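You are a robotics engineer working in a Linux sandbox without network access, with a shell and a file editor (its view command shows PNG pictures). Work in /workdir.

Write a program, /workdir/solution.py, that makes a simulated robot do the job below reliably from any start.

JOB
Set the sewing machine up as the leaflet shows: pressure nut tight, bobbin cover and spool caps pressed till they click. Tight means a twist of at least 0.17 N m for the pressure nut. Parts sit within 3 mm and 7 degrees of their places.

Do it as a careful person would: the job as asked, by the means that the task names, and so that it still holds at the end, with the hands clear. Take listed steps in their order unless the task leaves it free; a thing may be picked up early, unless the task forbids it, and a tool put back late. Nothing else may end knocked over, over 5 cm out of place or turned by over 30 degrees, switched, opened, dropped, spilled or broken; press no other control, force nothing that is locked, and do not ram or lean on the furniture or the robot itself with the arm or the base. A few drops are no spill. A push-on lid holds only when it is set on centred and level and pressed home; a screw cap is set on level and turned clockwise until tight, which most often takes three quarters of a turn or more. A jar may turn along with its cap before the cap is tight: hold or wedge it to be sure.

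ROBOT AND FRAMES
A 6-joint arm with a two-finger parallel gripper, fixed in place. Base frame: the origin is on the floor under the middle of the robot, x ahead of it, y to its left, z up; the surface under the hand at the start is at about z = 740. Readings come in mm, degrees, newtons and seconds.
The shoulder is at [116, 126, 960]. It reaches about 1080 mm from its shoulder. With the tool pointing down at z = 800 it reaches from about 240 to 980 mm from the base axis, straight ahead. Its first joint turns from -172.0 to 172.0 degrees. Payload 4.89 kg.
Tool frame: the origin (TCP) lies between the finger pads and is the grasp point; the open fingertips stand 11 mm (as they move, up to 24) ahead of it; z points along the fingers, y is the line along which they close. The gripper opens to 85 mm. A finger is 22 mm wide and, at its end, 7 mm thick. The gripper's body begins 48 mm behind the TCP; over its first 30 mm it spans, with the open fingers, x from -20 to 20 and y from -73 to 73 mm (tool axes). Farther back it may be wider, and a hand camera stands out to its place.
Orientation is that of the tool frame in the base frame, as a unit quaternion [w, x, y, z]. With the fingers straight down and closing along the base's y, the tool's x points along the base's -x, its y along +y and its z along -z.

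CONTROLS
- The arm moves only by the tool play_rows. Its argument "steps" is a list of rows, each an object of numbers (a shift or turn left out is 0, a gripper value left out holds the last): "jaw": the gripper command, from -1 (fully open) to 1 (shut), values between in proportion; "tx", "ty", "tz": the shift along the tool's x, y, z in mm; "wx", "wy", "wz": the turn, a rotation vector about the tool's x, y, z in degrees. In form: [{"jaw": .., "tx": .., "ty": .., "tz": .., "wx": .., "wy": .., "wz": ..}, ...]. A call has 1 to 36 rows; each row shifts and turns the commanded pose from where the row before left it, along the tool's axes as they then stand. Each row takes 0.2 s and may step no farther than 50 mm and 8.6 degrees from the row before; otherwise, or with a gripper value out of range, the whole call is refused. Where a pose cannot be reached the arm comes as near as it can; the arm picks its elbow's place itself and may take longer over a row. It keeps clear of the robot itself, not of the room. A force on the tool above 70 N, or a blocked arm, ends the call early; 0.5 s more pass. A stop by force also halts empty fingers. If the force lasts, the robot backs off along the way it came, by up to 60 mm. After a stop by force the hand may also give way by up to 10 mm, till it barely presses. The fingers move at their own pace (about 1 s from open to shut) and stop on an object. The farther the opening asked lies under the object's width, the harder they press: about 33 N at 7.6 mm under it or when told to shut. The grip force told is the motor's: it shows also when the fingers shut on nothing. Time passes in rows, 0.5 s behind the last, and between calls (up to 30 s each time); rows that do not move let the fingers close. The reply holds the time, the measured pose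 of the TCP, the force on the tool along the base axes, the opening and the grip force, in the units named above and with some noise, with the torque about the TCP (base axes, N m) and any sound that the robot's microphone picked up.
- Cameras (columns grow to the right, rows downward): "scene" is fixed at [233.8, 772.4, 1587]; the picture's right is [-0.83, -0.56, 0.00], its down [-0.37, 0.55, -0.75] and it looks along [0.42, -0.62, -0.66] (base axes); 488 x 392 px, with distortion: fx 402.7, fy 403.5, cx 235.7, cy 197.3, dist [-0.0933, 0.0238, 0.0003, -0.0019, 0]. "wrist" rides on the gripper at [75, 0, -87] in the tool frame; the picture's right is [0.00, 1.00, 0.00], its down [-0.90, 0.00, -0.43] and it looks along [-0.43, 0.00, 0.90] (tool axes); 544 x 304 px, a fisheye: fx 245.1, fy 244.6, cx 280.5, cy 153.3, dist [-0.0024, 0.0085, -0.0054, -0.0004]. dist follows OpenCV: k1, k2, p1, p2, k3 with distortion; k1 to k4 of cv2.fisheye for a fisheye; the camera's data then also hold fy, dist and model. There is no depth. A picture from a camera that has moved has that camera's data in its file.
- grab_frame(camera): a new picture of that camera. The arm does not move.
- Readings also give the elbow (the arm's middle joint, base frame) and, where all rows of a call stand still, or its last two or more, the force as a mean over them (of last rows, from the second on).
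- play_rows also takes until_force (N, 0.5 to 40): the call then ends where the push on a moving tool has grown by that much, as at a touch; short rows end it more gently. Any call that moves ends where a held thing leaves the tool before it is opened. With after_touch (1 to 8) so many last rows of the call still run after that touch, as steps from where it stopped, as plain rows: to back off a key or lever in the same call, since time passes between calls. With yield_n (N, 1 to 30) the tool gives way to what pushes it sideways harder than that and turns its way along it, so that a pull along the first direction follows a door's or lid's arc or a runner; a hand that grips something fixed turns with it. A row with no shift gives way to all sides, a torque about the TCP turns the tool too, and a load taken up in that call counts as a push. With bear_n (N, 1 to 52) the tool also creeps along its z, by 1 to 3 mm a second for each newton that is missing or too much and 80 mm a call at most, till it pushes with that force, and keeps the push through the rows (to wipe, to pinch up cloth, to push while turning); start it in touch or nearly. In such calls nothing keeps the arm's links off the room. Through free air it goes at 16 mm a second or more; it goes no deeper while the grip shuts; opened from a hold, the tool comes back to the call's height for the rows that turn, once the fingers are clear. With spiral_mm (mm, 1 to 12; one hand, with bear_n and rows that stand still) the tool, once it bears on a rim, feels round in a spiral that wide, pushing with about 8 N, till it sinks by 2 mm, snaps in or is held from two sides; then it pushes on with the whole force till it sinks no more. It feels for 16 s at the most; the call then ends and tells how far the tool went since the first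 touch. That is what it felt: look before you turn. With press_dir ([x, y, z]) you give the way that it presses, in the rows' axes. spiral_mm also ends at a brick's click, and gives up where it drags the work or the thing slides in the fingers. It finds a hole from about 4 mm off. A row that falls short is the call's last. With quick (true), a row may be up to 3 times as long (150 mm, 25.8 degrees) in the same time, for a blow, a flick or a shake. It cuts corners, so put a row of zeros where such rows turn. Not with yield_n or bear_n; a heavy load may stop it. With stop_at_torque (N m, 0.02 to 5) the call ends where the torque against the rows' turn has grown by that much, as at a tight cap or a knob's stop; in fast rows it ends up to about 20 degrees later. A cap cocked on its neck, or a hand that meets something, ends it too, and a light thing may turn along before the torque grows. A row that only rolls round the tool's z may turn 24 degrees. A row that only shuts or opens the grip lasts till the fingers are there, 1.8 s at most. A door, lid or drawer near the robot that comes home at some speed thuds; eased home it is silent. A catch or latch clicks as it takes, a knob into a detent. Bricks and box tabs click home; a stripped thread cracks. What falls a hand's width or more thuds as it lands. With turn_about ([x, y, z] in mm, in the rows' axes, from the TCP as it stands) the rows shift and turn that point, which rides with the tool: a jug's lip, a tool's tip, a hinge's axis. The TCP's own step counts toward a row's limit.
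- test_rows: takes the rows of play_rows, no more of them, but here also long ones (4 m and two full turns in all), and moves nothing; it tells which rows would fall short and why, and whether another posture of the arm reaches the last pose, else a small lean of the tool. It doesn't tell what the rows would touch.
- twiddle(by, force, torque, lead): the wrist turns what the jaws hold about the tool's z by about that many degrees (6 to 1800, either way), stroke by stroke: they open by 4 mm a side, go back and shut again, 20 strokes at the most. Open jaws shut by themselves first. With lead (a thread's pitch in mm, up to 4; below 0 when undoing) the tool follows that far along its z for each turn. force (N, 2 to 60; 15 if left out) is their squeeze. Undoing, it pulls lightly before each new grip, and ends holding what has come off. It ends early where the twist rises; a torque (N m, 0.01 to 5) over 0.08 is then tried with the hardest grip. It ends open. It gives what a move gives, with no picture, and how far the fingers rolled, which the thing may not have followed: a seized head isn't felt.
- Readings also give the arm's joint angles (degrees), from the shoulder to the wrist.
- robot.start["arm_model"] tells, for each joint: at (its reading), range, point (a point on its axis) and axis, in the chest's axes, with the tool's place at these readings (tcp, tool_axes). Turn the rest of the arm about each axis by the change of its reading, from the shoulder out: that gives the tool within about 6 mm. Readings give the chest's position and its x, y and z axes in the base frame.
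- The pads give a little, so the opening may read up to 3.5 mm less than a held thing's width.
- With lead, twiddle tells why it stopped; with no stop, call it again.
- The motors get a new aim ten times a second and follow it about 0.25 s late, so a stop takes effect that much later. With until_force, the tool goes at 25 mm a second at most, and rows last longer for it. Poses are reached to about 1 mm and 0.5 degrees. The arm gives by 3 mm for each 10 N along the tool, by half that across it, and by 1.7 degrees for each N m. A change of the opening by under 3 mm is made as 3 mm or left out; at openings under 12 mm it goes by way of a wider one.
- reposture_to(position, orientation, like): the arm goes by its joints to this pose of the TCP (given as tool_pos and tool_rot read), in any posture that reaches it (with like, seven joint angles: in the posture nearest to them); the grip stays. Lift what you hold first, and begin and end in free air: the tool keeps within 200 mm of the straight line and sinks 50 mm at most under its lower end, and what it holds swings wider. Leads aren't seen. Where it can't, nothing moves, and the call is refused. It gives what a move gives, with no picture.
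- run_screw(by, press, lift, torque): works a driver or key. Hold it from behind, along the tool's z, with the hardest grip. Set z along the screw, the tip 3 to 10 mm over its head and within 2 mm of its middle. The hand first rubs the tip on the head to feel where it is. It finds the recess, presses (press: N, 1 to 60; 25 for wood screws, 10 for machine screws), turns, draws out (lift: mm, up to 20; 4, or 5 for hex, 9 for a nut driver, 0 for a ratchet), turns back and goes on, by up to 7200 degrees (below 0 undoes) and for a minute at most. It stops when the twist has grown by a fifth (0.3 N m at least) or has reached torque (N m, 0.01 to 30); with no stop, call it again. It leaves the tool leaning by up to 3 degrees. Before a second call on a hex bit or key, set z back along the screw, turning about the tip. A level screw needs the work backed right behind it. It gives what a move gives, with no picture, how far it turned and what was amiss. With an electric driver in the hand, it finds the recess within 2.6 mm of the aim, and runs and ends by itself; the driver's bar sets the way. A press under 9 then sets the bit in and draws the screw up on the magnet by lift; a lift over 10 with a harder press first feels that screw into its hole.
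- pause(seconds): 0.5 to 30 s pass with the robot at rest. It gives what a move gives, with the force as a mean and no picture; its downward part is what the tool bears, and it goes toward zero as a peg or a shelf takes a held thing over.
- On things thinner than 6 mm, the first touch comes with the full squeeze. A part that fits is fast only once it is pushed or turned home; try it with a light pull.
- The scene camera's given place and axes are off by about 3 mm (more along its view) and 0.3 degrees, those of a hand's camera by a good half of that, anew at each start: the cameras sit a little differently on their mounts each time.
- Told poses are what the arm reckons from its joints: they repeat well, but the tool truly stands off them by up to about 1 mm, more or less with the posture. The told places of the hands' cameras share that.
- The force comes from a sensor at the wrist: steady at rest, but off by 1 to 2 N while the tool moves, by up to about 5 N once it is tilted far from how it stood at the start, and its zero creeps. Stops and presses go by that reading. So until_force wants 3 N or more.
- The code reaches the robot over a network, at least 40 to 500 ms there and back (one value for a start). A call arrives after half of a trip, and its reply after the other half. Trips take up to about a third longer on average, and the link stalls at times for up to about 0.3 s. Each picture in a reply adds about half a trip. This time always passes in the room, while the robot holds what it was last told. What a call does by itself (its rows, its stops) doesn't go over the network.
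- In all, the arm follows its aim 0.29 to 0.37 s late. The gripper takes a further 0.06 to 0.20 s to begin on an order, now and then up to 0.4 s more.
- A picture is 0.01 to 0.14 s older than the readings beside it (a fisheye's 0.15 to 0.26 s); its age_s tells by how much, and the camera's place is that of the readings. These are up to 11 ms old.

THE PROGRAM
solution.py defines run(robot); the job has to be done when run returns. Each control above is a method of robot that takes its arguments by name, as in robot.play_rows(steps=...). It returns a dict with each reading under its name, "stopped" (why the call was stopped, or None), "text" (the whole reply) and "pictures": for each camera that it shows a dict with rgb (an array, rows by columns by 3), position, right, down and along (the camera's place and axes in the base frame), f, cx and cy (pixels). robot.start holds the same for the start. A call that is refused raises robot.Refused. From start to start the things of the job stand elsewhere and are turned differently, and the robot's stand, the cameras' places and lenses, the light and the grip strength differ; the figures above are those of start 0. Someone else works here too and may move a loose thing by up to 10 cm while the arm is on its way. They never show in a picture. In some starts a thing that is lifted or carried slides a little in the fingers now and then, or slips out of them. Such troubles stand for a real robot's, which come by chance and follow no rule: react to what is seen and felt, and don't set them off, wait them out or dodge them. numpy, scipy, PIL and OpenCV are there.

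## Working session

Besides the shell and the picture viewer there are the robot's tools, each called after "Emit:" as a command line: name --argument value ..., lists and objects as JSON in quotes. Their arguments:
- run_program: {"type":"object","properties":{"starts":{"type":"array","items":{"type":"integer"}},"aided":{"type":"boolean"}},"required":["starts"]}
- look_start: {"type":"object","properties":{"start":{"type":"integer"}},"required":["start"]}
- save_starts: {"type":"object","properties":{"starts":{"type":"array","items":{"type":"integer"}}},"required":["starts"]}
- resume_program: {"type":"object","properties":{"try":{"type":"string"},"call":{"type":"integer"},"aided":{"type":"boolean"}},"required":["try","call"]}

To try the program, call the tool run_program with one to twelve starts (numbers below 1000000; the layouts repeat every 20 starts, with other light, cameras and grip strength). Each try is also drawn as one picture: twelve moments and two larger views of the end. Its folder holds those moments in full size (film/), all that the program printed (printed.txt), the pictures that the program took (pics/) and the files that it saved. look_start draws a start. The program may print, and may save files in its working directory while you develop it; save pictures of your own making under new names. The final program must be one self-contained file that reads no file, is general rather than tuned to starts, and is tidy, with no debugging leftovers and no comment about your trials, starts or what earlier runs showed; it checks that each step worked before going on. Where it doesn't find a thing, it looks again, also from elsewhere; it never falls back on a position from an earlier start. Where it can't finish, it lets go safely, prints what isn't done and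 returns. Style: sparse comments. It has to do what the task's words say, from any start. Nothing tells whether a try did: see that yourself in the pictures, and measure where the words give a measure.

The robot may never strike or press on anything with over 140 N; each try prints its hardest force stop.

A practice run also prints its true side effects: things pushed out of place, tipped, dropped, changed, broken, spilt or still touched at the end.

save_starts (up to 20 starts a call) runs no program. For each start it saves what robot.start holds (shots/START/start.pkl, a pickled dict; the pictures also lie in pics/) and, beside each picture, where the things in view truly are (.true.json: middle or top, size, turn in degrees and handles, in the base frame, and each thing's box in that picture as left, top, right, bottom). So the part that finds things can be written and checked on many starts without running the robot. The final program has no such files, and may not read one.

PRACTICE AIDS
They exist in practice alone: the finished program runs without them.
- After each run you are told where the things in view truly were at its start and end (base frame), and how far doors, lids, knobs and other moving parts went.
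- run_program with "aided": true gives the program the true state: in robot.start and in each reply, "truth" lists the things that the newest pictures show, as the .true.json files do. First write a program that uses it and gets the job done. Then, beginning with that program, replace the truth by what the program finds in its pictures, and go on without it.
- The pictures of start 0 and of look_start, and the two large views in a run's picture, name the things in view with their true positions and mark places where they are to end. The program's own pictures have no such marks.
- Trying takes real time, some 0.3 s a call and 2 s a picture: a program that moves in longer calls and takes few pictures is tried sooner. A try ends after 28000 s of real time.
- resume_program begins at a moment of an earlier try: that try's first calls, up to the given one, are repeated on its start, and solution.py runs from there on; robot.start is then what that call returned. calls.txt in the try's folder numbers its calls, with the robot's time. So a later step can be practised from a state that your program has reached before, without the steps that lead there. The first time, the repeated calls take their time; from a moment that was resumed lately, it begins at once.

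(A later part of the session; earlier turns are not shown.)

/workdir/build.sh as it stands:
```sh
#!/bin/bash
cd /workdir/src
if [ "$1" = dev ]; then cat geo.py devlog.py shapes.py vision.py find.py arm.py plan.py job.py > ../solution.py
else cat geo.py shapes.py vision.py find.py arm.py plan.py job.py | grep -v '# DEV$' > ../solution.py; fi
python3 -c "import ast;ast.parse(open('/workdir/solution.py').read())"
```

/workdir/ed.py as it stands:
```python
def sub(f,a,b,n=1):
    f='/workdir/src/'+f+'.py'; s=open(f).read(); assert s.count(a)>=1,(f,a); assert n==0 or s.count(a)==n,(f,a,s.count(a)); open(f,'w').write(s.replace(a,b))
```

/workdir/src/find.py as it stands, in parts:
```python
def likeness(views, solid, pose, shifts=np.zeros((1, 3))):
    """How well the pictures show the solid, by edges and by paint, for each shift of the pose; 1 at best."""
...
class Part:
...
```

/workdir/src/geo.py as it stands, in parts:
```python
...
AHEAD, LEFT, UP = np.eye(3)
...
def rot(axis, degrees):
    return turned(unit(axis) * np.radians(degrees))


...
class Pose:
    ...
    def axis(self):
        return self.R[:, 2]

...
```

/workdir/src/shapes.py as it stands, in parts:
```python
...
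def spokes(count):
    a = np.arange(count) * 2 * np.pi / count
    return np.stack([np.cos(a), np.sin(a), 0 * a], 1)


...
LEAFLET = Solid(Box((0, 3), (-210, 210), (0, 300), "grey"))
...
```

```bash
cd /workdir && cat src/arm.py src/plan.py
```

```text
# ---------------------------------------------------------------- the arm

GIVE = 0.4  # mm that the arm yields for each newton


class Setback(Exception):
    """A step went wrong in a way that another attempt may mend."""


class GiveUp(Exception):
    """The job can't go on."""


class Links:
    """Where the arm's links lie for a tool pose, elbow up and wrist outward."""

    def __init__(self, start):
        model = start["arm_model"]
        point, axis = np.array(model["point"]), np.array(model["axis"])
        self.chest = Pose(start["chest position"], np.array(start["chest axes"]).T)
        self.base = np.array([*point[0, :2], point[1, 2]])
        self.sideways = (point - self.base) @ axis[1]
        flat = point - np.outer(self.sideways, axis[1])
        self.upper, self.fore = norm(flat[3] - flat[1]), norm(flat[4] - flat[3])
        self.wrist = abs((point[6] - point[5]) @ axis[5])
        self.hand = abs((model["tcp"] - point[5]) @ axis[6])

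    def solve(self, pose):
        """The tool's heading by its joints, the slack to their limits, and spheres on the links; None out of reach."""
        tool = self.chest.inverse @ pose
        hub = tool.p - self.hand * tool.axis - self.base
        if norm(hub[:2]) < 250:
            return None
        bearing = np.arctan2(hub[1], hub[0]) - np.arcsin(self.sideways[5] / norm(hub[:2]))
        out, side, _ = turned(UP * bearing).T
        forward = unit(np.cross(tool.axis, side))
        inner = hub - self.wrist * forward
        reach = np.hypot(inner @ out, inner[2])
        roll = np.degrees(np.arctan2(tool.R[:, 1] @ forward, -tool.R[:, 0] @ forward))
        slack = min(self.upper + self.fore - 10 - reach, reach - 205, 166 - abs(roll), 100 * (0.8 - abs(tool.axis @ side)))
        if slack < -9:
            return None
        rise = np.arctan2(inner[2], inner @ out) + np.arccos(
            (self.upper ** 2 + reach ** 2 - self.fore ** 2) / (2 * self.upper * reach))
        elbow = self.upper * (np.cos(rise) * out + np.sin(rise) * UP) + self.sideways[3] * side
        outer = inner + (self.sideways[4] - self.sideways[5]) * side
        limbs = [(elbow, outer + 12 * unit(outer - elbow), 18, 64), (outer, inner, 7, 51),
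                 (inner - 22 * forward, hub + 8 * forward, 7, 51), (hub - 22 * tool.axis, hub + 40 * tool.axis, 4, 51),
                 (elbow, elbow + 150 * side, 5, 85)]
        spheres, radii = joined((a + np.outer(np.arange(n) / (n - 1), b - a), [r] * n) for a, b, n, r in limbs)
        return np.degrees(bearing) - roll, slack, self.chest(spheres + self.base), radii

    def between(self, a, b, step, turn=8.0):
        """Poses from a (left out) to b, turning the way that the last joint allows."""
        ends = []
        for pose in a, b:
            lean = swing(-pose.axis)
            x = turned(-lean) @ pose.R[:, 0]
            yaw = np.degrees(np.arctan2(-x[1], -x[0]))
            solved = self.solve(pose)
            near = solved[0] if solved else np.degrees(np.arctan2(pose.p[1], pose.p[0])) - 12
            ends.append(np.array([*pose.p, *lean, near + (yaw - near + 180) % 360 - 180]))
        change = ends[1] - ends[0]
        count = int(max(norm(change[:3]) / step, (np.degrees(norm(change[3:6])) + abs(change[6])) / turn)) + 1
        return [Pose(s[:3], turned(s[3:6]) @ down(s[6])) for s in np.linspace(*ends, count + 1)[1:]]


class Arm:
    def __init__(self, robot):
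        self.robot = robot
        self.links = Links(robot.start)
        self.sounds = ""
        self.read(robot.start)
        self.aim = self.pose
        self.jaw = -1.0
        camera = View(robot.start["pictures"]["wrist"])
        mount = self.pose.inverse @ Pose(camera.pos, camera.axes)
        self.mount = MOUNT if max(mount.gap(MOUNT)) < 1.5 else mount

    def read(self, reply):
        self.reply = reply
        self.pose = Pose(reply["tool_pos"], Rotation.from_quat(np.roll(reply["tool_rot"], -1)).as_matrix())
        self.opening = int(np.clip(round(reply["grip_width"]), 0, 85))
        self.force = np.array(reply["contact_force"])
        self.sounds += str(reply.get("heard", ""))
        LOG("reply", self, reply)  # DEV
        return reply["stopped"]

    def rows(self, poses):
        changes = [a.inverse @ b for a, b in zip([self.aim] + poses, poses)]
        rows = [[*change.p, *Rotation.from_matrix(change.R).as_rotvec(degrees=True), self.jaw] for change in changes]
        return [dict(zip(("tx", "ty", "tz", "wx", "wy", "wz", "jaw"), map(float, row))) for row in rows]

    def play(self, poses, **options):
        """Run through the poses, a row each; returns why it stopped early, or None."""
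        for begin in range(0, len(poses), 36):
            batch = poses[begin:begin + 36]
            stopped = self.read(self.robot.play_rows(steps=self.rows(batch), **options))
            self.aim = batch[-1]
            off, askew = self.aim.gap(self.pose)
            if stopped or off > 15 + 0.5 * norm(self.force) or askew > 4:
                self.aim = self.pose
                return stopped or "the arm fell short"
        return None

    def through(self, waypoints, step, turn):
        return [pose for a, b in zip([self.aim] + waypoints, waypoints) for pose in self.links.between(a, b, step, turn) + [b]]

    def reaches(self, waypoints):
        LOG("call")  # DEV
        return "would fall short" not in self.robot.test_rows(steps=self.rows(self.through(waypoints, 120, 25)[:36]))["text"]

    def follow(self, waypoints, step=45, rest=2):
        stopped = self.play(self.through(waypoints, step, 8) + waypoints[-1:] * rest)
        if not stopped and self.aim.gap(self.pose)[0] > 2.5:
            self.aim = self.pose
            stopped = self.play(waypoints[-1:] * (1 + rest))
        if stopped or self.aim.gap(self.pose)[0] > 4:
            self.aim = self.pose
            raise Setback(stopped or "the arm fell short")

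    def shift(self, shift, step=12):
        self.follow([self.aim + shift], step, 0)

    def feel(self, shift, force, step):
        """Move straight until the push has grown by the force; returns whether it has."""
        stopped = self.play(self.links.between(self.aim, self.aim + shift, step), until_force=force)
        if stopped and "force" not in stopped:
            raise Setback(stopped)
        return bool(stopped)

    def bear(self, force, rows, **options):
        """Push straight down with the force, then ease off; returns why it ended early, or None."""
        stopped = self.read(self.robot.play_rows(steps=[{"jaw": self.jaw}] * rows, bear_n=force,
                                                 press_dir=(-UP @ self.aim.R).tolist(), **options))
        self.aim = self.pose + -UP * GIVE * max(self.force[2], 0)
        self.ease_off()
        return stopped

    def ease_off(self):
        self.play([self.pose] * 2)

    def open_to(self, opening, wait=True):
        self.jaw = float(np.clip(1 - opening / 42.5, -1, 1))
        if wait:
            self.read(self.robot.play_rows(steps=[{"jaw": self.jaw}] * 2))

    def look(self):
        """A hand-camera picture; its camera also tells the tool's pose more finely than the readings do."""
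        reply = self.robot.grab_frame(camera="wrist")
        view = Picture(reply["pictures"]["wrist"])
        view.tool, view.opening = view.told @ self.mount.inverse, self.opening
        self.aim = view.tool
        LOG("look", self, reply)  # DEV
        return view


# ---------------------------------------------------------------- planning

STANDOFF, HOVER, LOOSE = 42, 22, 5


@dataclass(eq=False)
class Plan:
    take: Pose  # the tool at the grasp
    held: Part  # the part in the tool's frame
    opening: float
    direct: bool  # on to the seat, or first to a free spot for a better grip

    @property
    def standoff(self):
        return self.take + -STANDOFF * self.take.axis


class World(Scene):
    """How the arm gets round what stands there."""

    def __init__(self, board, links):
        super().__init__(board)
        self.links = links
        self.failed = []

    def seat(self, step, z, spin=90):
        return self.machine @ Pose((*step.at, z), rot(UP, spin))

    def room(self, tool, opening, target=None, held=None, fine=1):
        """Room to spare round the arm in mm, below 0 where it would touch; room at the fingertips counts fine times."""
        solved = self.links.solve(tool)
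        if solved is None:
            return -99.0
        points, keep = hand_points(round(opening))
        spheres = [(tool(points), keep), solved[2:]]
        if held:
            spheres.append(((tool @ held.pose)(held.kind.solid.hull), np.ones(len(held.kind.solid.hull))))
        points, keep = joined(spheres)
        flat = self.board.local(points)
        clutter = 25 * ((abs(flat[:, :2]) > MAT.high[:2] + 60).any(1) & (keep > 1))
        if (flat[:, 2] - keep - clutter).min() < TABLE_Z or BOARD.clearance(flat, keep, 1.0).min() < 0:
            return -1.0
        gaps = np.minimum(LEAFLET.clearance(self.leaflet.local(points), keep + 6),
                          MACHINE.clearance(self.machine.local(points), keep))
        for part in self.parts:
            near = norm(points - part.middle) - keep < 60
            if near.any():
                gap = part.kind.solid.distance(part.pose.local(points[near])) - keep[near]
                if part is not target:
                    gaps[near] = np.minimum(gaps[near], gap - (0 if part.seated else 1.5))
                elif gap.min() < 0:
                    return gap.min()
        return min((gaps * np.where(keep > 1, 1, fine)).min(), solved[1])

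    def wriggle(self, pose, z, clear):
        """Small shifts and leans that lead from a pose up to a height and into easy reach."""
        moves = [(2, 1), *product((0, 1, 3, 4), (-1, 1))]
        frontier, seen = [(0, (0,) * 5, [pose])], set()
        while frontier and len(seen) < 60:
            frontier.sort(key=first)
            _, steps, way = frontier.pop(0)
            if steps in seen or len(way) > 1 and not clear(*way[-2:]):
                continue
            seen.add(steps)
            if len(way) > 1 and way[-1].p[2] >= z and self.links.solve(way[-1])[1] > 20:
                return way[1:]
            for axis, sign in moves:
                after = tuple(n + sign * (k == axis) for k, n in enumerate(steps))
                there = Pose(pose.p + 25 * np.array(after[:3]), turned(np.radians([*after[3:], 0]) * 7) @ pose.R)
                slack = (self.links.solve(there) or (0, -99))[1]
                if slack > 0:
                    frontier.append((max(z - there.p[2], 0) + 2 * max(30 - slack, 0) + 4 * len(way), after, way + [there]))
        return []

    def route(self, start, goal, opening, held=None):
        """Ways from start to goal, as lists of waypoints."""
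        ends = [self.room(pose, opening, held=held) for pose in (start, goal)]

        def clear(a, b):
            for pose in self.links.between(a, b, 18, 12):
                wanted = min(12, *[min(room, 12) - 2 + 0.08 * max(norm(pose.p - end.p) - 40, 0)
                                   for room, end in zip(ends, (start, goal))])
                if self.room(pose, opening, held=held) < max(wanted, min(ends[0] - 2, 0)):
                    return False
            return True

        def climb(pose, z):
            top = Pose([*pose.p[:2], max(z, pose.p[2])], turned(-swing(-pose.axis)) @ pose.R)
            if self.room(top, opening, held=held) > 10:
                for bend in Pose(top.p, pose.R), pose + UP * min(top.p[2] - pose.p[2], 30):
                    if clear(pose, bend) and clear(bend, top):
                        return [bend, top]
            way, short = self.wriggle(pose, z, clear), [pose]
            while way:
                k = next(k for k in reversed(range(len(way))) if k == 0 or clear(short[-1], way[k]))
                way, short = way[k + 1:], short + [way[k]]
            return short[1:]

        if ends[1] < 0:
            return
        if norm((start.p - goal.p)[:2]) < 160 and clear(start, goal):
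            yield [goal]
        for height in 120, 215, 300, 350, 410:
            up = climb(start, self.board.p[2] + height)
            back = up and climb(goal, self.board.p[2] + height)
            if back and clear(up[-1], back[-1]):
                way = [start, *up, *back[::-1], goal]
                yield [b for a, b in zip(way, way[1:]) if max(a.gap(b)) > 0.01]

    def awkwardness(self, tool):
        """A cost for leaning and for twisting the wrist; infinite out of reach and where it went wrong before."""
        solved = self.links.solve(tool)
        if solved is None or solved[1] < 4 or any(off < 60 and askew < 12 for off, askew in map(tool.gap, self.failed)):
            return np.inf
        return 0.7 * angle(tool.axis, -UP) + abs(solved[0] - np.degrees(np.arctan2(tool.p[1], tool.p[0]))) / 15

    def viewpoints(self, point, headings, heights):
        """Tool poses that show the point from nearby, the best first."""
        for height, pitch, heading in product(heights, (0, 18, -18, 35, -35), headings):
            R = self.board.R @ down(heading) @ rot(LEFT, -pitch)
            tool = Pose(point - R[:, 2] * height, R)
            eye = self.machine.local(tool(MOUNT.p))
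            if (self.awkwardness(tool) < np.inf and self.room(tool, 85) > 10
                    and MACHINE.hit(eye, self.machine.local([point]) - eye) > 0.9):
                yield tool

    def delivery(self, held, goals, rise, target=None):
        """The goal that a held part is lowered to and left at most easily, with its cost; (inf, None) if none."""
        options = [(cost + self.awkwardness(goal @ held.pose.inverse + rise * UP), goal) for cost, goal in goals]
        best = np.inf, None
        for cost, goal in sorted(options, key=first):
            if cost >= best[0]:
                break
            tool, room = goal @ held.pose.inverse, 10
            for z in spaced(0, rise, 25):
                room = min(room, self.room(tool + z * UP, held.kind.width + LOOSE, target, fine=8)) if room >= 0 else room
            if room >= 0:
                best = min(best, (cost + 3 * (10 - room), goal), key=first)
        return best

    def to_seat(self, held, step, target=None, short=0):
        spins = range(0, 360, 15) if step.kind.round else (90, 270)
        return self.delivery(held, [(0, self.seat(step, step.release + short, spin)) for spin in spins],
                             step.entry - step.release + HOVER, target)

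    def handy(self, spot):
        """Whether the arm can come straight down on a spot in most headings."""
        solved = [self.links.solve(Pose(spot + 24 * UP, down(yaw))) for yaw in range(0, 360, 90)]
        _, slack, spheres, radii = max(filter(None, solved), key=itemgetter(1), default=(0, 0, None, None))
        return slack > 15 and min(FITTED.clearance(self.machine.local(spheres), radii).min(),
                                  LEAFLET.clearance(self.leaflet.local(spheres), radii).min()) > 12

    def to_free_spot(self, held, near, target=None):
        """A place on the mat to stand a held part on; failing that, to lay it on its side."""
        kind = held.kind
        spots = self.board(level_grid(100, 390, 26).reshape(-1, 3))
        flat = self.board.local(spots)
        free = np.min([MACHINE.distance(self.machine.local(spots)) - 25, 880 - norm(spots[:, :2]),
                       *[piece.distance(flat) for piece in BOARD.pieces[1:]],
                       *[part.kind.solid.distance(part.pose.local(spots)) for part in self.parts if part is not target]], 0)
        costs = norm(spots - near) / 30 + np.maximum(kind.radius + 32 - free, 0)
        best = list(islice((k for k in np.argsort(costs) if free[k] > kind.radius + 8 and self.handy(spots[k])), 4))
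        stances = [np.eye(3)] + [rot(LEFT, tilt) for tilt in (90, -90) if kind not in (COVER, FELT, CAP)]
        for R in stances:
            foot = Pose(-UP * (kind.solid.hull @ R[2]).min() - R[:, 2] * [1, 1, 0] * kind.height / 2, R)
            goals = [(costs[k], Pose(spots[k], rot(UP, spin)) @ foot) for k, spin in product(best, range(0, 360, 30))]
            cost, goal = self.delivery(held, goals, HOVER, target)
            if goal:
                return cost + 2 * angle(R[:, 2], UP), goal
        return np.inf, None

    def plan(self, part, step, like=None):
        """The easiest way to take a part toward its seat, or None."""
        kind, options = part.kind, []
        tilt = angle(part.pose.axis, UP)
        poses = [part.pose, kind.flipped(part.pose)] if kind.reversible else [part.pose]
        # Of a part that has toppled off the mat, the end toward the mat is its foot.
        poses.sort(key=lambda pose: MAT.distance(self.board.local(pose.p) * [1, 1, 0]) - 100 * pose.axis[2])
        pitches = 0, 11, -11, 20, -20, 30, -30, 45, -45, 60, -60, 75, -75, 90, -90, 135, -135
        for (rank, (height, depth)), pitch in product(enumerate(kind.holds), pitches):
            R = down(0) @ rot(LEFT, -pitch)
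            grip = Pose(height * UP - (fingertip(kind.width) - depth) * R[:, 2], R)
            held = Part(kind, grip.inverse)
            for (flip, pose), spin in product(enumerate(poses), range(0, 360, 15 if kind.round else 180)):
                take = pose @ Pose(R=rot(UP, spin)) @ grip
                if take.axis[2] < -0.6 and (pose.axis[2] > -0.5 or not kind.reversible):
                    cost = 0.8 * abs(pitch) + 8 * rank + 90 * flip + self.awkwardness(take)
                    cost += 60 * abs(take.R[2, 1]) + (like is not None and 10 * (take.gap(like.take)[1] > 7))
                    options.append((cost, take, held, abs(pitch) <= kind.max_pitch and (tilt + 4) % 90 < 8))

        @lru_cache(None)
        def onward(held, direct):
            cost = self.to_seat(held, step, part)[0] if direct else np.inf
            return (cost, True) if cost < np.inf else (70 + self.to_free_spot(held, part.middle, part)[0], False)

        best = np.inf, None
        for cost, take, held, direct in sorted(options, key=first):
            if cost >= best[0]:
                break
            for extra in 14, 7:
                room = 10
                for back in 0, STANDOFF / 2, STANDOFF:
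                    if room >= 0:
                        room = min(room, self.room(take + -back * take.axis, kind.width + extra, part, fine=3))
                if room >= 0 and self.room(take, kind.width + 3, part) >= 0 and self.room(take + 25 * UP, kind.width + 3, part) >= 0:
                    further, direct = onward(held, direct)
                    total = cost + further + 3 * (10 - room) + 2 * (14 - extra)
                    best = min(best, (total, Plan(take, held, kind.width + extra, direct)), key=first)
                    break
        return best[1]
```

```bash
cd /workdir && cat src/vision.py; cat mods.py t_f.py sm.py ed.py
```

```text
# ---------------------------------------------------------------- seeing

MOUNT = Pose((75, 0, -87), rot(LEFT, -25.5) @ rot(UP, 90))
# From log red, green and blue to brightness, red against green, and green against blue.
OPPONENTS = np.float32([[0.3, 0.55, 0.15], [1, -1, 0], [0, 1, -1]])


def sample(image, pixels):
    shape = pixels.shape[:-1] + image.shape[2:]
    if not pixels.size:
        return np.zeros(shape)
    grid = np.asarray(pixels, np.float32).reshape(-1, pixels.shape[-2], 2)
    return cv2.remap(image, grid, None, cv2.INTER_LINEAR, borderMode=cv2.BORDER_REPLICATE).reshape(shape)


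def doubled(directions):
    x, y = directions.T
    return np.stack([x * x - y * y, 2 * x * y], 1)


def ramp(value, no, yes):
    return np.clip(2 * (value - no) / (yes - no) - 1, -1, 1)


class Picture(View):
    def __init__(self, pic):
        super().__init__(pic)
        self.told = Pose(self.pos, self.axes)
        self.tone = np.log(cv2.GaussianBlur(np.float32(self.rgb), (0, 0), 0.6) + 20) @ OPPONENTS.T
        hue = cv2.GaussianBlur(self.tone[..., 1:], (0, 0), 0.8)
        self.contrast = np.dstack([self.tone[..., 0], hue * np.float32([2, 1.2])])
        rows, columns = np.mgrid[:self.rgb.shape[0], :self.rgb.shape[1]]
        self.pixels = np.dstack([columns, rows])[::2, ::2] + 0.5
        self.hide([])

    def correct(self, correction):
        camera = self.told @ correction
        self.pos, self.axes = camera.p, camera.R

    def hide(self, things):
        """Note how far the camera sees at each pixel, given the solids in its way and their poses."""
        depth = np.where(norm((self.pixels - self.centre) / self.focal) < 1.06, 5000.0, 0)
        depth[[0, -1]] = depth[:, [0, -1]] = 0
        rays = self.rays(self.pixels).reshape(-1, 3)
        for solid, pose in things:
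            depth = np.minimum(depth, solid.hit(pose.local(self.pos), rays @ pose.R).reshape(depth.shape))
        self.depth = cv2.erode(np.float32(depth), np.ones((3, 3)))

    def sees(self, points, pixels):
        column, row = np.moveaxis(np.clip((pixels + 0.5) / 2, 0, np.array(self.depth.shape[::-1]) - 1).astype(int), -1, 0)
        return norm(points - self.pos) < self.depth[row, column] + 6

    @cached_property
    def grain(self):
        """The direction of the edge at each pixel as a doubled angle, fading where there is none."""
        dx, dy = [cv2.Scharr(self.contrast, -1, k, 1 - k, scale=1 / 32) for k in (1, 0)]
        xx, yy, xy = (dx * dx).sum(2), (dy * dy).sum(2), (dx * dy).sum(2)
        scale = 0.7 * (xx + yy) + 0.5 * cv2.GaussianBlur(xx + yy, (0, 0), 1.5) + 0.025 ** 2
        return np.dstack([xx - yy, 2 * xy]) / scale[..., None]

    def paint(self, mat):
        """Rate each pixel from -1 to 1 for each paint, with the mat's colour as the white balance."""
        light, red, yellow = np.moveaxis(self.tone - np.float32(mat), 2, 0)
        cool = red - 1.15 * yellow  # nil on both the mat and the table
        shade = cv2.GaussianBlur(light, (0, 0), 4) - light
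        tests = {"grey": [ramp(cool, 0, 0.08), ramp(red, 0.23, 0.15), ramp(light, -0.95, -0.55)],
                 "black": [ramp(cool - 0.1 * light, 0.07, 0.14), ramp(abs(red), 0.22, 0.12), ramp(light, -0.1, -0.45)],
                 "brass": [ramp(yellow - 0.9 * red, 0.06, 0.3), ramp(yellow, 0.1, 0.3)],
                 "teal": [ramp(red, 0, -0.2)],
                 "pink": [ramp(red, 0.25, 0.5), ramp(yellow, -0.05, -0.2)],
                 "red": [ramp(red, 0.3, 0.6), ramp(abs(yellow), 0.22, 0.12)],
                 "wood": [ramp(red, 0.05, 0.3), ramp(yellow, 0.04, 0.25), ramp(yellow, 0.55, 0.4)],
                 "chrome": [ramp(0.25 * abs(shade) + np.maximum(cool, 0) + np.clip(0.1 - abs(red - 0.1), 0, 0.04), 0.01, 0.11),
                            ramp(abs(red - 0.1), 0.2, 0.12), ramp(yellow, 0.3, 0.2)],
                 "bare": [ramp(red, -0.08, 0.03)],
                 "hole": [ramp(shade, -0.02, 0.15)]}
        self.paints = {name: np.float32(np.min(values, 0)) for name, values in tests.items()}


class Trace:
    """A solid's visible edges as they fall in one picture."""

    def __init__(self, view, solid, pose):
        points, tangents = solid.outline(pose.local(view.pos))
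        points, tangents = pose(points), tangents @ pose.R.T
        seen = view.sees(points, view.project(points))
        self.view, self.points, self.tangents, self.share = view, points[seen], tangents[seen], seen.mean()
        across = unit(np.cross(self.points - view.pos, self.tangents))
        self.pixels, ahead, aside = view.project([self.points, self.points + self.tangents / 10, self.points + across / 10])
        self.normals = unit((ahead - self.pixels)[:, ::-1] * [1, -1])
        self.pull = across * 10 * ((aside - self.pixels) * self.normals).sum(1, keepdims=True)

    def slopes(self, frame):
        """Pixels across the edge for each mm of shift and degree of turn in the frame."""
        return np.hstack([self.pull @ frame.R, np.radians(np.cross(self.points - frame.p, self.pull)) @ frame.R])

    def steps(self, reach):
        """The clearest colour steps across each edge point: their offsets and weights."""
        offsets = np.arange(-reach - 1, reach + 1.1, 0.5)
        profile = sample(self.view.contrast, self.pixels[:, None] + offsets[:, None] * self.normals[:, None])
        rise = ndimage.gaussian_filter1d(norm(profile[:, 2:] - profile[:, :-2]), 0.8, axis=1)
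        before, peak, after = rise[:, :-2], rise[:, 1:-1], rise[:, 2:]
        weight = np.where((peak > before) & (peak >= after), peak ** 2 / (peak ** 2 + 0.05 ** 2), 0)
        weight *= np.sqrt(peak / (ndimage.maximum_filter1d(peak, 13, axis=1) + 1e-6))
        where = offsets[2:-2] + np.clip(0.25 * (after - before) / np.maximum(2 * peak - before - after, 1e-6), -1, 1)
        best = np.argsort(-weight, 1)[:, :4]
        return np.take_along_axis(where, best, 1), np.take_along_axis(weight, best, 1)


def matches(offsets, weights, expected, blur):
    likely = weights * np.exp(-0.5 * ((offsets - expected[:, None]) / blur) ** 2) + 1e-12
    total = likely.sum(1)
    return (likely * offsets).sum(1) / total, total / (total + 0.25)


def adjust(slopes, offsets, weights, leeway, so_far, reach):
    """The change of the unknowns that brings the edges onto the steps, within their leeway."""
    change = np.zeros(len(leeway))
    stiffness = 1 / np.square(leeway)
    for blur in np.geomspace(reach / 2, max(reach / 6, 0.6), 7):
        goal, trust = matches(offsets, weights, slopes @ change, blur)
        weighted = slopes.T * trust / (1 + blur ** 2)
        change = np.linalg.solve(weighted @ slopes + np.diag(stiffness), weighted @ goal - stiffness * so_far)
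    return change


def nudge(change):
    return Pose(change[:3], turned(np.radians(change[3:])))


def fit(views, solid, pose, leeway, reaches=(4, 2), frame=None):
    """Fit a pose to the pictures' edges; leeway is in mm and degrees along and about the frame's axes."""
    frame = frame or Pose(pose.p)
    body, so_far = frame.inverse @ pose, np.zeros(6)
    for reach in reaches:
        traces = [Trace(view, solid, frame @ body) for view in views]
        change = adjust(*joined((trace.slopes(frame), *trace.steps(reach)) for trace in traces), leeway, so_far, reach)
        frame, so_far = frame @ nudge(change), so_far + change
    return frame @ body


def agreement(views, solid, pose):
    """How well the solid's visible edges lie along the pictures' edges; 1 at best."""
    traces = [Trace(view, solid, pose) for view in views]
    grain, normals = joined((sample(trace.view.grain, trace.pixels), trace.normals) for trace in traces)
    return (grain * doubled(normals)).sum() / (len(grain) + 1)


def calibrate(views, board, machine):
    """Fit the hand camera's seat on its mount together with the poses of the board and the machine."""
    poses, so_far = [Pose(), board, machine], np.zeros(18)
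    leeway = [3, 3, 4, 0.3, 0.3, 0.3] + 2 * [20, 20, 5, 0.002, 0.002, 3]
    for reach in 10, 6, 4, 2, 2:
        rows = []
        for view, (k, solid) in product(views, ((1, BOARD), (2, MACHINE))):
            trace = Trace(view, solid, poses[k])
            slopes = np.zeros((len(trace.points), 3, 6))
            slopes[:, 0], slopes[:, k] = -trace.slopes(Pose(view.pos, view.axes)), trace.slopes(poses[k])
            rows.append((slopes.reshape(-1, 18), *trace.steps(reach)))
        change = adjust(*joined(rows), leeway, so_far, reach)
        poses, so_far = [pose @ nudge(part) for pose, part in zip(poses, change.reshape(3, 6))], so_far + change
        for view in views:
            view.correct(poses[0])
            if reach == 6:
                view.hide([(fingers(view.opening), view.tool), (MACHINE, poses[2])])
    return poses
from dev import *
def LOG(*a): print(*[np.round(x,2) if isinstance(x,(float,np.ndarray)) else x for x in a],end=' ')
for m in ('geo','shapes','vision','find','arm','plan'):
    exec(compile(open(f'/workdir/src/{m}.py').read(),m+'.py','exec'))
def P(f):
    v0=lp(f); v=Picture(v0.pic); v.r=v0.r; v.tool=v.told@MOUNT.inverse; v.opening=min(round(v0.r['grip_width']),85); return v
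def true_board(r):
    for f in sorted(glob.glob(r+'/s[0-9]*.pkl')):
        for t in pickle.load(open(f,'rb'))[0]['truth'] or []:
            if t['name']=='sewing machine board': return Pose([*t['centre'][:2],750],rot(UP,t['yaw']+90))
def yaw(p): return np.degrees(np.arctan2(p.R[1,0],p.R[0,0]))
def vec(p): return np.r_[p.p,Rotation.from_matrix(p.R).as_rotvec(degrees=True)]
def overlay(v,things,k=3):
    im=cv2.resize((255*(v.rgb/255.)**.7).astype(np.uint8),None,fx=k,fy=k,interpolation=cv2.INTER_CUBIC)
    for s,p in things:
        for q in Trace(v,s,p).pixels:
            q=np.round((q+.5)*k-.5).astype(int)
            if 0<=q[0]<im.shape[1] and 0<=q[1]<im.shape[0]: im[q[1]:q[1]+1+(k>3),q[0]:q[0]+1+(k>3)]=(255,0,255)
    return im
def dims(solid,obs,minn=60):
    """per-edge shifts that the pictures ask for"""
    G={}
    for v,p in obs:
        t=Trace(v,solid,p)
        if not len(t.points): continue
        o,w=t.steps(3); g,tr=matches(o,w,np.zeros(len(o)),1.3)
        q=p.local(t.points); tg=t.tangents@p.R; pl=t.pull@p.R
        for k,pc in enumerate(solid.painted):
            on=np.flatnonzero(abs(pc.distance(q))<1e-4 if isinstance(pc,Box) else pc.distance(q)<1e-4)
            for i in on:
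                if isinstance(pc,Box):
                    a=[j for j in range(3) if abs(tg[i,j])<1e-6]
                    if len(a)<2: continue
                    key=(k,*[f"{'xyz'[j]}={q[i,j]+1e-6:.1f}" for j in a]); J=pl[i,a]
                else:
                    d=(q[i]-pc.at)*[1,1,0]; side=abs(tg[i,2])>.5
                    key=(k,f"r={norm(d)+1e-6:.1f}",'side' if side else f"z={q[i,2]+1e-6:.1f}"); J=[pl[i]@unit(d),pl[i,2],pl[i,0],pl[i,1]]
                G.setdefault(key,[]).append([*J,g[i],tr[i]])
    for key in sorted(G):
        A=np.array(G[key]); J,g,w=A[:,:-2],A[:,-2],A[:,-1]
        if len(A)<minn: continue
        x=np.linalg.solve(J.T*w@J+3*np.eye(J.shape[1]),J.T*w@g)
        print('  ',*key,len(A),x,'trust %.2f rms %.2f'%(w.mean(),np.sqrt(w@(g-J@x)**2/w.sum())))
def calibrated(r,ns):
    c,b,m=[Pose(*x) for x in pickle.load(open('/workdir/cal.pkl','rb'))[r]]
    vs=[P(r+'/s%03d.pkl'%n) for n in ns]
    for v in vs: v.correct(c); v.hide([(fingers(v.opening),v.tool),(MACHINE,m)])
    return vs,b,m
KN={k.name:k for k in KINDS}
def true_pose(t,B):
    k=KN[t['name']]; c=np.array(t['centre']); q=B.local(c)
    out=B.R@(np.array([np.sign(q[0]),0,0]) if abs(q[0])-150>abs(q[1])-430 else np.array([0,np.sign(q[1]),0]))
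    R=rot(np.cross(UP,out),t['tilt'])@rot(UP,t['yaw'])
    return Pose(c-R[:,2]*k.height/2,R)
def closeups(r):
    L=partlist(r); G={}
    for n,nm,p in L: G.setdefault((nm,tuple(p)),[]).append(n)
    for (nm,p),ns in G.items():
        vs,b,m=calibrated(r,ns)
        ts=[[t for t in v.r['truth'] if t['name']==nm and norm(np.array(t['centre'])-p)<3] for v in vs]
        if all(ts): yield KN[nm],ts[0][0],vs,b,m,ns
def scene_of(r):
    vs,b,m=calibrated(r,range(1,12)); sc=Scene(b); sc.machine=m; sc.mat=mat_colour(vs,b)
    for v in vs: v.paint(sc.mat)
    return sc,vs
def ab(n): return ''.join(w[:2] for w in n.split())
def jobrun(r):
    """calibration and the pictures of a full run, with the log lines that follow each"""
    (c,b,m),mat,start=(lambda x:([Pose(*p) for p in x[0]],x[1],x[2]))(pickle.load(open(r+'/cal.pkl','rb')))
    L={};n=0;step=None
    for l in open(r+'/log.txt'):
        if l.startswith('   pic'): n=int(l.split()[1]); L[n]=[step]
        elif l.startswith('  > STEP'): step=l[9:].strip()
        elif l.startswith('  >') and n: L[n].append(l[4:].strip())
    def view(n,more=()):
        v=P(r+'/s%03d.pkl'%n); v.correct(c); v.hide([(fingers(v.opening),v.tool),(MACHINE,m),*more]); v.paint(mat); return v
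    return b,m,L,view,start
from mods import *
import re
LOG=lambda *a:None
def nums(s): return [float(x) for x in re.findall(r'-?\d+\.?\d*',s)]
for r in ['runs/012_start22','runs/014_start53','runs/014_start50','runs/014_start49']:
    b,m,L,view,_=jobrun(r); sc=Scene(b); sc.machine=m; k=0
    for n,ls in L.items():
        for l in ls[1:]:
            if re.match('seen (presser|spool pin)',l) or (n>75 and l.startswith('seen')):
                kind=KN[ls[0]]; v=view(n); p=sc.examine(kind,np.array(nums(l)[:3]),[v],True); k+=1
                true='TRUE' in l and norm(np.array(nums(l.split('TRUE')[1])[:3]))<6
                if k>14 or true and kind is not SPRING: continue
                pts=p.pose(kind.solid.hull); d=spokes(8)@rot(UP,np.degrees(np.arctan2(*p.pose.axis[1::-1]))).T
                sh=likeness([v],kind.solid,p.pose,d*np.ptp(pts@d.T,axis=0)[:,None]); sh2=likeness([v],kind.solid,p.pose,.5*d*np.ptp(pts@d.T,axis=0)[:,None])
                print(r[-2:],n,ab(kind.name),true,b.local(p.middle).round(),'%.2f'%p.score,'tilt %.0f'%angle(p.pose.axis,UP),np.sort(sh)[-2:],np.sort(sh2)[-2:])
b,m,L,view,_=jobrun('runs/014_start53'); sheet([view(n).rgb for n in (28,29,31,32)],2,'v/a.png')
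import sys,re,glob
def ab(n): return ''.join(w[:2] for w in n.split())
def nums(s): return [float(x) for x in re.findall(r'-?\d+\.?\d*',s)]
verbose='-v' in sys.argv
for r in sorted(sum((glob.glob(f'/workdir/runs/{a}*') for a in sys.argv[1:] if a!='-v'),[])):
    print('==',r.split('/')[-1]); out=[];odd=False;pics=0
    def flush():
        if out and (odd or verbose): print(' '.join(out))
    try: lines=open(r+'/log.txt').read().splitlines()
    except OSError: continue
    call=0
    for l in lines:
        t=l.strip()
        m=re.match(r'\.(\d+) ',t)
        if m: call=m[1]
        if t.startswith('> STEP'): flush(); out=[f'[{call}]',ab(t[7:])]; odd=False
        elif not out: continue
        elif t.startswith('> seen'):
            sc=nums(t.split('score')[1])[0]; tl=nums(t.split('tilt')[1])[0]; out.append('s%.2f'%sc+('/%.0f°'%tl if tl>2 else ''))
        elif t.startswith('> held 0'):
            out.append('h%.2f'%nums(t.split('score')[1])[0]+(str(nums(t.split('TRUE off')[1])).replace(' ','') if 'TRUE' in t and verbose else ''))
            h0=nums(t.split('score')[1])[0]
        elif t.startswith('> held x'): n=nums(t.split('score')[1]); out.append('x%+.1f%s'%(n[1],'*'*(n[0]>h0)))
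        elif t.startswith('> held z'):
            n=nums(t.split('score')[1]); out.append('z%+.1f%s%s'%(n[3],'*(%.2f)'%n[0]*(n[0]>h0),' TILT(%.2f)'%n[4]*(n[4]>max(n[0],h0)))); odd|=max(n[0],n[4])>h0
        elif t.startswith('> machine') and verbose: n=nums(t); out.append('m(%.1f,%.1f)'%(n[0],n[1]))
        elif t.startswith('> seated'): n=nums(t.split('score')[1]); out.append('in%.2f/%+.1f'%(n[0],n[1]))
        elif t.startswith('> plan'):
            if 'False' in t: out.append('STAGE')
        elif re.match(r'> (lowered|pressed)',t): out.append(t[2:5]+t.split()[2])
        elif t.startswith('> machine'): pass
        elif t.startswith('>'): out.append(f'<{call}:'+re.sub(' +',' ',t[2:])[:70]+'>'); odd=True
        elif t.startswith('.'):
            if 'touch' in t.split('{')[0]: out.append('T')
            elif 'stopped' in t or 'twist' in t: out.append('{'+t.split('{')[0].split(']')[-1].split(None,3)[3][-45:].strip().replace('the twist at the wrist rose to the torque asked for'[-44:],'tight')+'}')
            if '{' in t:
                e=t[t.index('{'):].replace("'",''); e=e.replace('{heard: snap}','SNAP'); e=re.sub(r'\{fingers rolled: (\d+)\.0, strokes: \d+\}',r'r\1',e); out.append(e); odd|='{' in e
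    flush(); print('  ',[l.strip() for l in lines if 'pic ' in l][-1])
def sub(f,a,b,n=1):
    f='/workdir/src/'+f+'.py'; s=open(f).read(); assert s.count(a)>=1,(f,a); assert n==0 or s.count(a)==n,(f,a,s.count(a)); open(f,'w').write(s.replace(a,b))
```

```bash
cd /workdir && export OMP_NUM_THREADS=1 OPENBLAS_NUM_THREADS=1 && python3 - <<'E'
from ed import sub
sub('find','''def level_grid(''','''def distinctness(views, solid, pose):
    """The likeness, less what it has in common with the places beside it, as along a long edge."""
    ways = spokes(8) @ rot(UP, np.degrees(np.arctan2(pose.axis[1], pose.axis[0]))).T
    beside = ways * np.ptp(pose(solid.hull) @ ways.T, axis=0)[:, None]
    own, *others = likeness(views, solid, pose, np.vstack([np.zeros(3), beside]))
    return own - max(max(others) - 0.1, 0)


def level_grid(''')
sub('find','''                    best = max(best, Part(kind, pose, likeness(views, kind.solid, pose)[0] - doubt), key=by_score)''','''                    score = distinctness(views, kind.solid, pose) if "chrome" in kind.paints else likeness(views, kind.solid, pose)[0]
                    best = max(best, Part(kind, pose, score - doubt), key=by_score)''')
E
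time python3 t_f.py; cat t_stock.py; cat t_close.py
```

```text
22 29 prsp True [ 37. 419.  10.] 0.62 tilt 0 [-0.18 -0.07] [-0.05 -0.01]
22 30 prsp True [ 37. 419.  10.] 0.55 tilt 0 [-0.1  -0.02] [-0.04  0.01]
22 50 sppi False [  -9. -174.   39.] -1.00 tilt 0 [-0.16 -0.15] [-0.17 -0.17]
22 51 sppi False [ -48. -162.   41.] 0.19 tilt 90 [0.25 0.3 ] [0.29 0.33]
22 52 sppi False [ -80. -128.   41.] 0.24 tilt 90 [0.39 0.4 ] [0.38 0.47]
22 53 sppi False [-80.  22.  41.] 0.18 tilt 90 [0.46 0.51] [0.54 0.6 ]
22 54 sppi False [-79.  61.  41.] 0.07 tilt 90 [0.26 0.4 ] [0.39 0.45]
22 55 sppi False [-85.   1.  41.] 0.14 tilt 90 [0.39 0.44] [0.38 0.56]
22 56 sppi False [-78.  45.  41.] 0.09 tilt 90 [0.25 0.32] [0.36 0.45]
22 57 sppi False [-83.  -8.  41.] 0.24 tilt 90 [0.2  0.23] [0.32 0.4 ]
53 29 prsp False [-245.  -19.   -4.] 0.06 tilt 90 [0.32 0.32] [0.32 0.32]
53 31 prsp False [-245.  -16.   -4.] 0.11 tilt 90 [0.14 0.15] [0.12 0.16]
53 34 prsp False [ 89. -17.  36.] 0.14 tilt 90 [0.09 0.16] [0.19 0.19]
53 36 prsp False [  73. -157.   40.] 0.03 tilt 0 [0.03 0.04] [0.03 0.03]
53 37 prsp False [  -4. -147.   54.] -1.00 tilt 0 [-0.02  0.12] [0.01 0.01]
53 38 prsp False [  36. -158.   48.] 0.30 tilt 0 [0.17 0.21] [0.22 0.25]
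53 39 prsp True [129. -51.  10.] 0.50 tilt 0 [-0.15  0.08] [0.13 0.25]
53 40 prsp True [130. -50.  10.] 0.34 tilt 0 [-0.22 -0.22] [-0.07 -0.  ]
50 29 prsp True [107. 393.  10.] 0.61 tilt 0 [-0.18 -0.1 ] [0.05 0.07]
50 30 prsp True [107. 393.  10.] 0.48 tilt 0 [-0.25  0.01] [-0.02  0.1 ]
49 29 prsp True [-32. 266.  10.] 0.54 tilt 0 [-0.19 -0.19] [-0.06  0.01]
49 30 prsp True [-31. 266.  10.] 0.44 tilt 0 [-0.19 -0.18] [-0.    0.03]
49 82 spca False [263. 254.  -1.] 0.46 tilt 111 [0.45 0.54] [0.54 0.54]
49 83 spca False [290. 189.   2.] 0.34 tilt 33 [-0.22 -0.11] [-0.02  0.01]
49 84 spca False [214. 179.  -1.] 0.29 tilt 128 [0.28 0.3 ] [0.32 0.34]
49 85 spca False [289. 276.  -1.] 0.43 tilt 113 [0.49 0.49] [0.49 0.51]
49 86 spca False [282. 202.  -2.] 0.37 tilt 0 [-0.02  0.1 ] [-0.04 -0.01]
49 87 spca False [283. 205.  -2.] 0.37 tilt 0 [0.05 0.11] [-0.11  0.04]
49 88 spca False [281. 180.   2.] 0.34 tilt 25 [-0.19 -0.11] [-0.01  0.04]
49 95 spca False [ 22. 138.  49.] 0.38 tilt 117 [-0.09 -0.08] [0.34 0.36]
from mods import *
import time,multiprocessing,io,contextlib
def go(r):
  f=io.StringIO()
  with contextlib.redirect_stdout(f):
    sc,vs=scene_of(r); t0=time.time(); print(r[-2:],end=' ')
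    sc.find_leaflet(vs[:3])
    T={(t['name'],*np.round(np.array(t['centre'])/4)):t for v in vs for t in v.r['truth']}.values()
    sc.take_stock([s.kind for s in STEPS],vs)
    print('%.0fs'%(time.time()-t0)); 
    for t in sorted((t for t in T if t['name'] in KN),key=lambda t:KINDS.index(KN[t['name']])):
        ps=[p for p in sc.parts if p.kind.name==t['name'] and norm(p.middle-t['centre'])<10]
        if not ps: print('MISS',ab(t['name']),[(ab(p.kind.name),round(p.score,2)) for p in sc.rivals if norm(p.middle-t['centre'])<15],end=' '); continue
        p=ps[0]; e=norm(p.middle-t['centre']); a=angle(p.pose.axis,UP)-t['tilt']
        riv=max([q.score for q in sc.rivals if q.kind is not p.kind and q.overlaps(p)]+[0])
        print(ab(t['name'])+'%.0f'%(100*p.score)+('/%.0f'%(100*riv) if riv>.3 else '')+('(!e%.1f a%.0f t%d)'%(e,a,t['tilt']) if e>2.5 or abs(a)>5 else ''),end=' ')
    fp=[p for p in sc.rivals if all(norm(p.middle-t['centre'])>25 for t in T if t['name'] in KN)]
    if fp: p=max(fp,key=by_score); print('FP',ab(p.kind.name),round(p.score,2),sc.board.local(p.middle).round())
  return f.getvalue()
with multiprocessing.Pool(2) as pool:
    for s in pool.imap(go,[r for r in RUNS if len(sys.argv)<2 or r[-2:] in sys.argv]): print(s.strip().replace('np.float64',''))
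from mods import *
import time,multiprocessing
O=pickle.load(open('parts.pkl','rb'))
def go(r):
    sc,_=scene_of(r); out=[]
    mine={ns:(Part(KN[n],Pose(p,R)),t) for (rr,ns),(n,t,p,R) in O.items() if rr==r}
    fixed=[Part(k,sc.board@Pose((*at,z))) for k,L in STANDS.items() for at,z in L]
    for ns,(p,t) in mine.items():
        if len(sys.argv)>1 and ab(p.kind.name) not in sys.argv: continue
        vs=calibrated(r,ns)[0]
        for v in vs: v.paint(sc.mat)
        sc.parts=[q for q in [q for q,_ in mine.values()]+fixed if not q.overlaps(p)]
        for n,use in zip(ns,(vs,)):
            F=sc.search(p.kind,use,p.middle+[3,2,0],(120,120),5,True)
            good=[f for f in F if norm(f.middle-p.middle)<10]; bad=[f.score for f in F if norm(f.middle-p.middle)>=10 and not any(u['name']==p.kind.name and norm(f.middle-u['centre'])<5 for u in vs[0].r['truth'])]
            for f in F:
                if f.score in bad and f.score>.33 and p.kind is SPRING: print('FP',r[-2:],n,round(f.score,2),sc.board.local(f.middle),angle(f.pose.axis,UP).round(),[q.kind.name for q in sc.parts if norm(q.middle-f.middle)<45])
            g=good[0] if good else F[0] if F else Part(p.kind,p.pose+9,0)
            out.append((p.kind.name,r[-2:],n,g.score,max(bad+[0]),norm(g.middle-(p.middle if t['tilt']==0 else t['centre'])),min(angle(g.pose.axis,UP),angle(g.pose.axis,-UP) if p.kind.reversible else 999)-t['tilt'],t['tilt'],crop(use[0],p.middle,44,overlay(use[0],[(p.kind.solid,g.pose)]))))
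    return out
with multiprocessing.Pool(2) as pool: A=sum(pool.map(go,RUNS),[])
bad=[]
for k in KINDS:
    L=[a for a in A if a[0]==k.name]
    if not L: continue
    X=np.array([a[3:8] for a in L]); W=[a for a in L if a[5]>(1 if a[7]==0 else 2) or abs(a[6])>7 or a[3]<a[4]+.05]; bad+=W
    print(ab(k.name),'score',np.percentile(X[:,0],[0,10,50]),'fp',np.percentile(X[:,1],[90,100]),'err',np.percentile(X[:,2],[50,90]),*['%s.%d(%.2f/%.2f e%.1f a%.0f t%d)'%a[1:8] for a in W])
if bad: sheet([a[8] for a in bad[:18]],6,'v/a.png',1,['%s.%d'%a[1:3] for a in bad])
real	0m13.594s
user	0m12.014s
sys	0m0.263s
```

```bash
cd /workdir && export OMP_NUM_THREADS=1 OPENBLAS_NUM_THREADS=1 && python3 - <<'E'
from ed import sub
sub('job','''for p in self.world.parts if p.seated]
        return things''','''for p in self.world.parts if p.seated]
        if self.mat is not None:
            things.append((LEAFLET, self.world.leaflet))
        return things''')
E
bash build.sh dev; time python3 t_stock.py | cut -c1-260
```

```text
22 leaflet [205.27 304.38  -9.96] [0.54] 5s
boca61 fubo69/54(!e1.1 a6 t0) boco72 prsp35 prnu77 embo72/59 sppi52 sppi27 spfe94 spfe92 tesp58 pisp68 spca77 spca81 FP boco 0.32 [221. 269.  -3.]
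25 leaflet [222.48 310.48  -9.97] [0.56] 5s
boca72 fubo65/49 boco76 prsp30 prnu76 embo71/60 sppi52 sppi42 spfe94 spfe90 tesp59 pisp64 spca80 spca75 FP spca 0.25 [  8. 138.  46.]
26 leaflet [243.   308.53  -9.97] [0.55] 6s
boca73 fubo58 boco74 prsp41 prnu78 embo47/31 sppi51 sppi42 spfe95 spfe91 tesp60 pisp65 spca71 spca76/31 FP spca 0.27 [ 4. 74. 46.]
23 leaflet [258.48 281.38  -9.98] [0.59] 5s
boca59(!e1.7 a10 t30) fubo56/35 boco76 prsp39 prnu76 embo68/55 sppi33 sppi41 spfe92 spfe89 tesp52 pisp61 spca78 spca72 FP spca 0.2 [  6. 138.  46.]
27 leaflet [236.89 297.42  -9.96] [0.55] 6s
boca73 fubo60/45 boco78 prsp36 prnu84 embo66/54 sppi63 sppi44 spfe96 spfe93 tesp63 pisp71 spca72 spca70 FP boco 0.31 [202. 112.  -3.]
28 leaflet [226.34 236.76  -9.97] [0.59] 5s
boca74 fubo58/42 boco76 prsp27(!e2.7 a0 t0) prnu85 embo68/51 sppi48 sppi38 spfe94 spfe91 tesp57 pisp67 spca78 spca73 FP boco 0.28 [226. 361.  -4.]
29 leaflet [237.57 277.71  -9.97] [0.58] 5s
boca74 fubo62/45 boco72 prsp39 prnu84 embo72/60 sppi50 sppi51 spfe96 spfe92 tesp63 pisp68 spca74/31 spca81 FP boco 0.32 [215.  92.  -4.]
32 leaflet [214.82 284.16  -9.98] [0.54] 6s
boca79 fubo59/36 boco80 prsp37 prnu85 embo74/58 sppi51 sppi36 spfe95 spfe92 tesp65 pisp61 spca51 spca69 FP prsp 0.32 [178. 479.  -0.]
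33 leaflet [201.58 321.72  -9.98] [0.53] 6s
boca74 fubo73/64(!e1.0 a10 t0) boco75 MISS prsp [('prsp', (0.19))] prnu81 embo78/68 sppi54 sppi33 spfe96 spfe94 tesp54(!e3.0 a0 t90) pisp73 spca76 spca82/30 FP boco 0.38 [188. 133.  -4.]
34 leaflet [225.65 225.17  -9.97] [0.62] 5s
boca74 fubo67/53 boco79 prsp41 prnu80 embo68/56 sppi52 sppi35 spfe96 spfe93 tesp63 pisp63 spca80 spca75 FP prsp 0.32 [180. 417.  -0.]
35 leaflet [201.45 230.43  -9.97] [0.82] 6s
boca80 fubo66/49 boco82 prsp41 prnu79 embo74/66 sppi43 sppi40 spfe97 spfe94 tesp59 pisp70 spca58 spca78 FP boco 0.32 [227. 203.  -4.]
36 leaflet [252.89 298.1   -9.97] [0.61] 6s
boca74 fubo36(!e3.4 a-10 t45) boco65 prsp41 prnu74 embo64/49 sppi45 sppi42 spfe92 spfe89 tesp57 pisp64 spca77 spca70 FP spca 0.27 [ 7. 75. 46.]
37 leaflet [185.41 241.63  -9.97] [0.81] 5s
boca69 fubo62/53 boco76 prsp37 prnu75 embo71/57 sppi48 sppi42 spfe95 spfe92 tesp60 pisp66 spca78 spca82 FP boco 0.3 [211. 209.  -3.]
38 leaflet [222.65 293.34  -9.97] [0.57] 6s
boca66(!e0.6 a7 t40) fubo61/37 boco73 prsp39 prnu79 embo70/60 sppi51 sppi40 spfe95 spfe92 tesp60 pisp63 spca65 spca71 FP spca 0.26 [ 1. 71. 46.]
40 leaflet [189.27 255.61  -9.96] [0.75] 5s
boca71 fubo65/50 boco74 prsp34 prnu62 embo64/58 sppi60 sppi42 spfe94 spfe91 tesp46 pisp67 spca70 spca71 FP spca 0.32 [200. 460.  -3.]
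real	0m54.001s
user	1m39.880s
sys	0m0.950s
```

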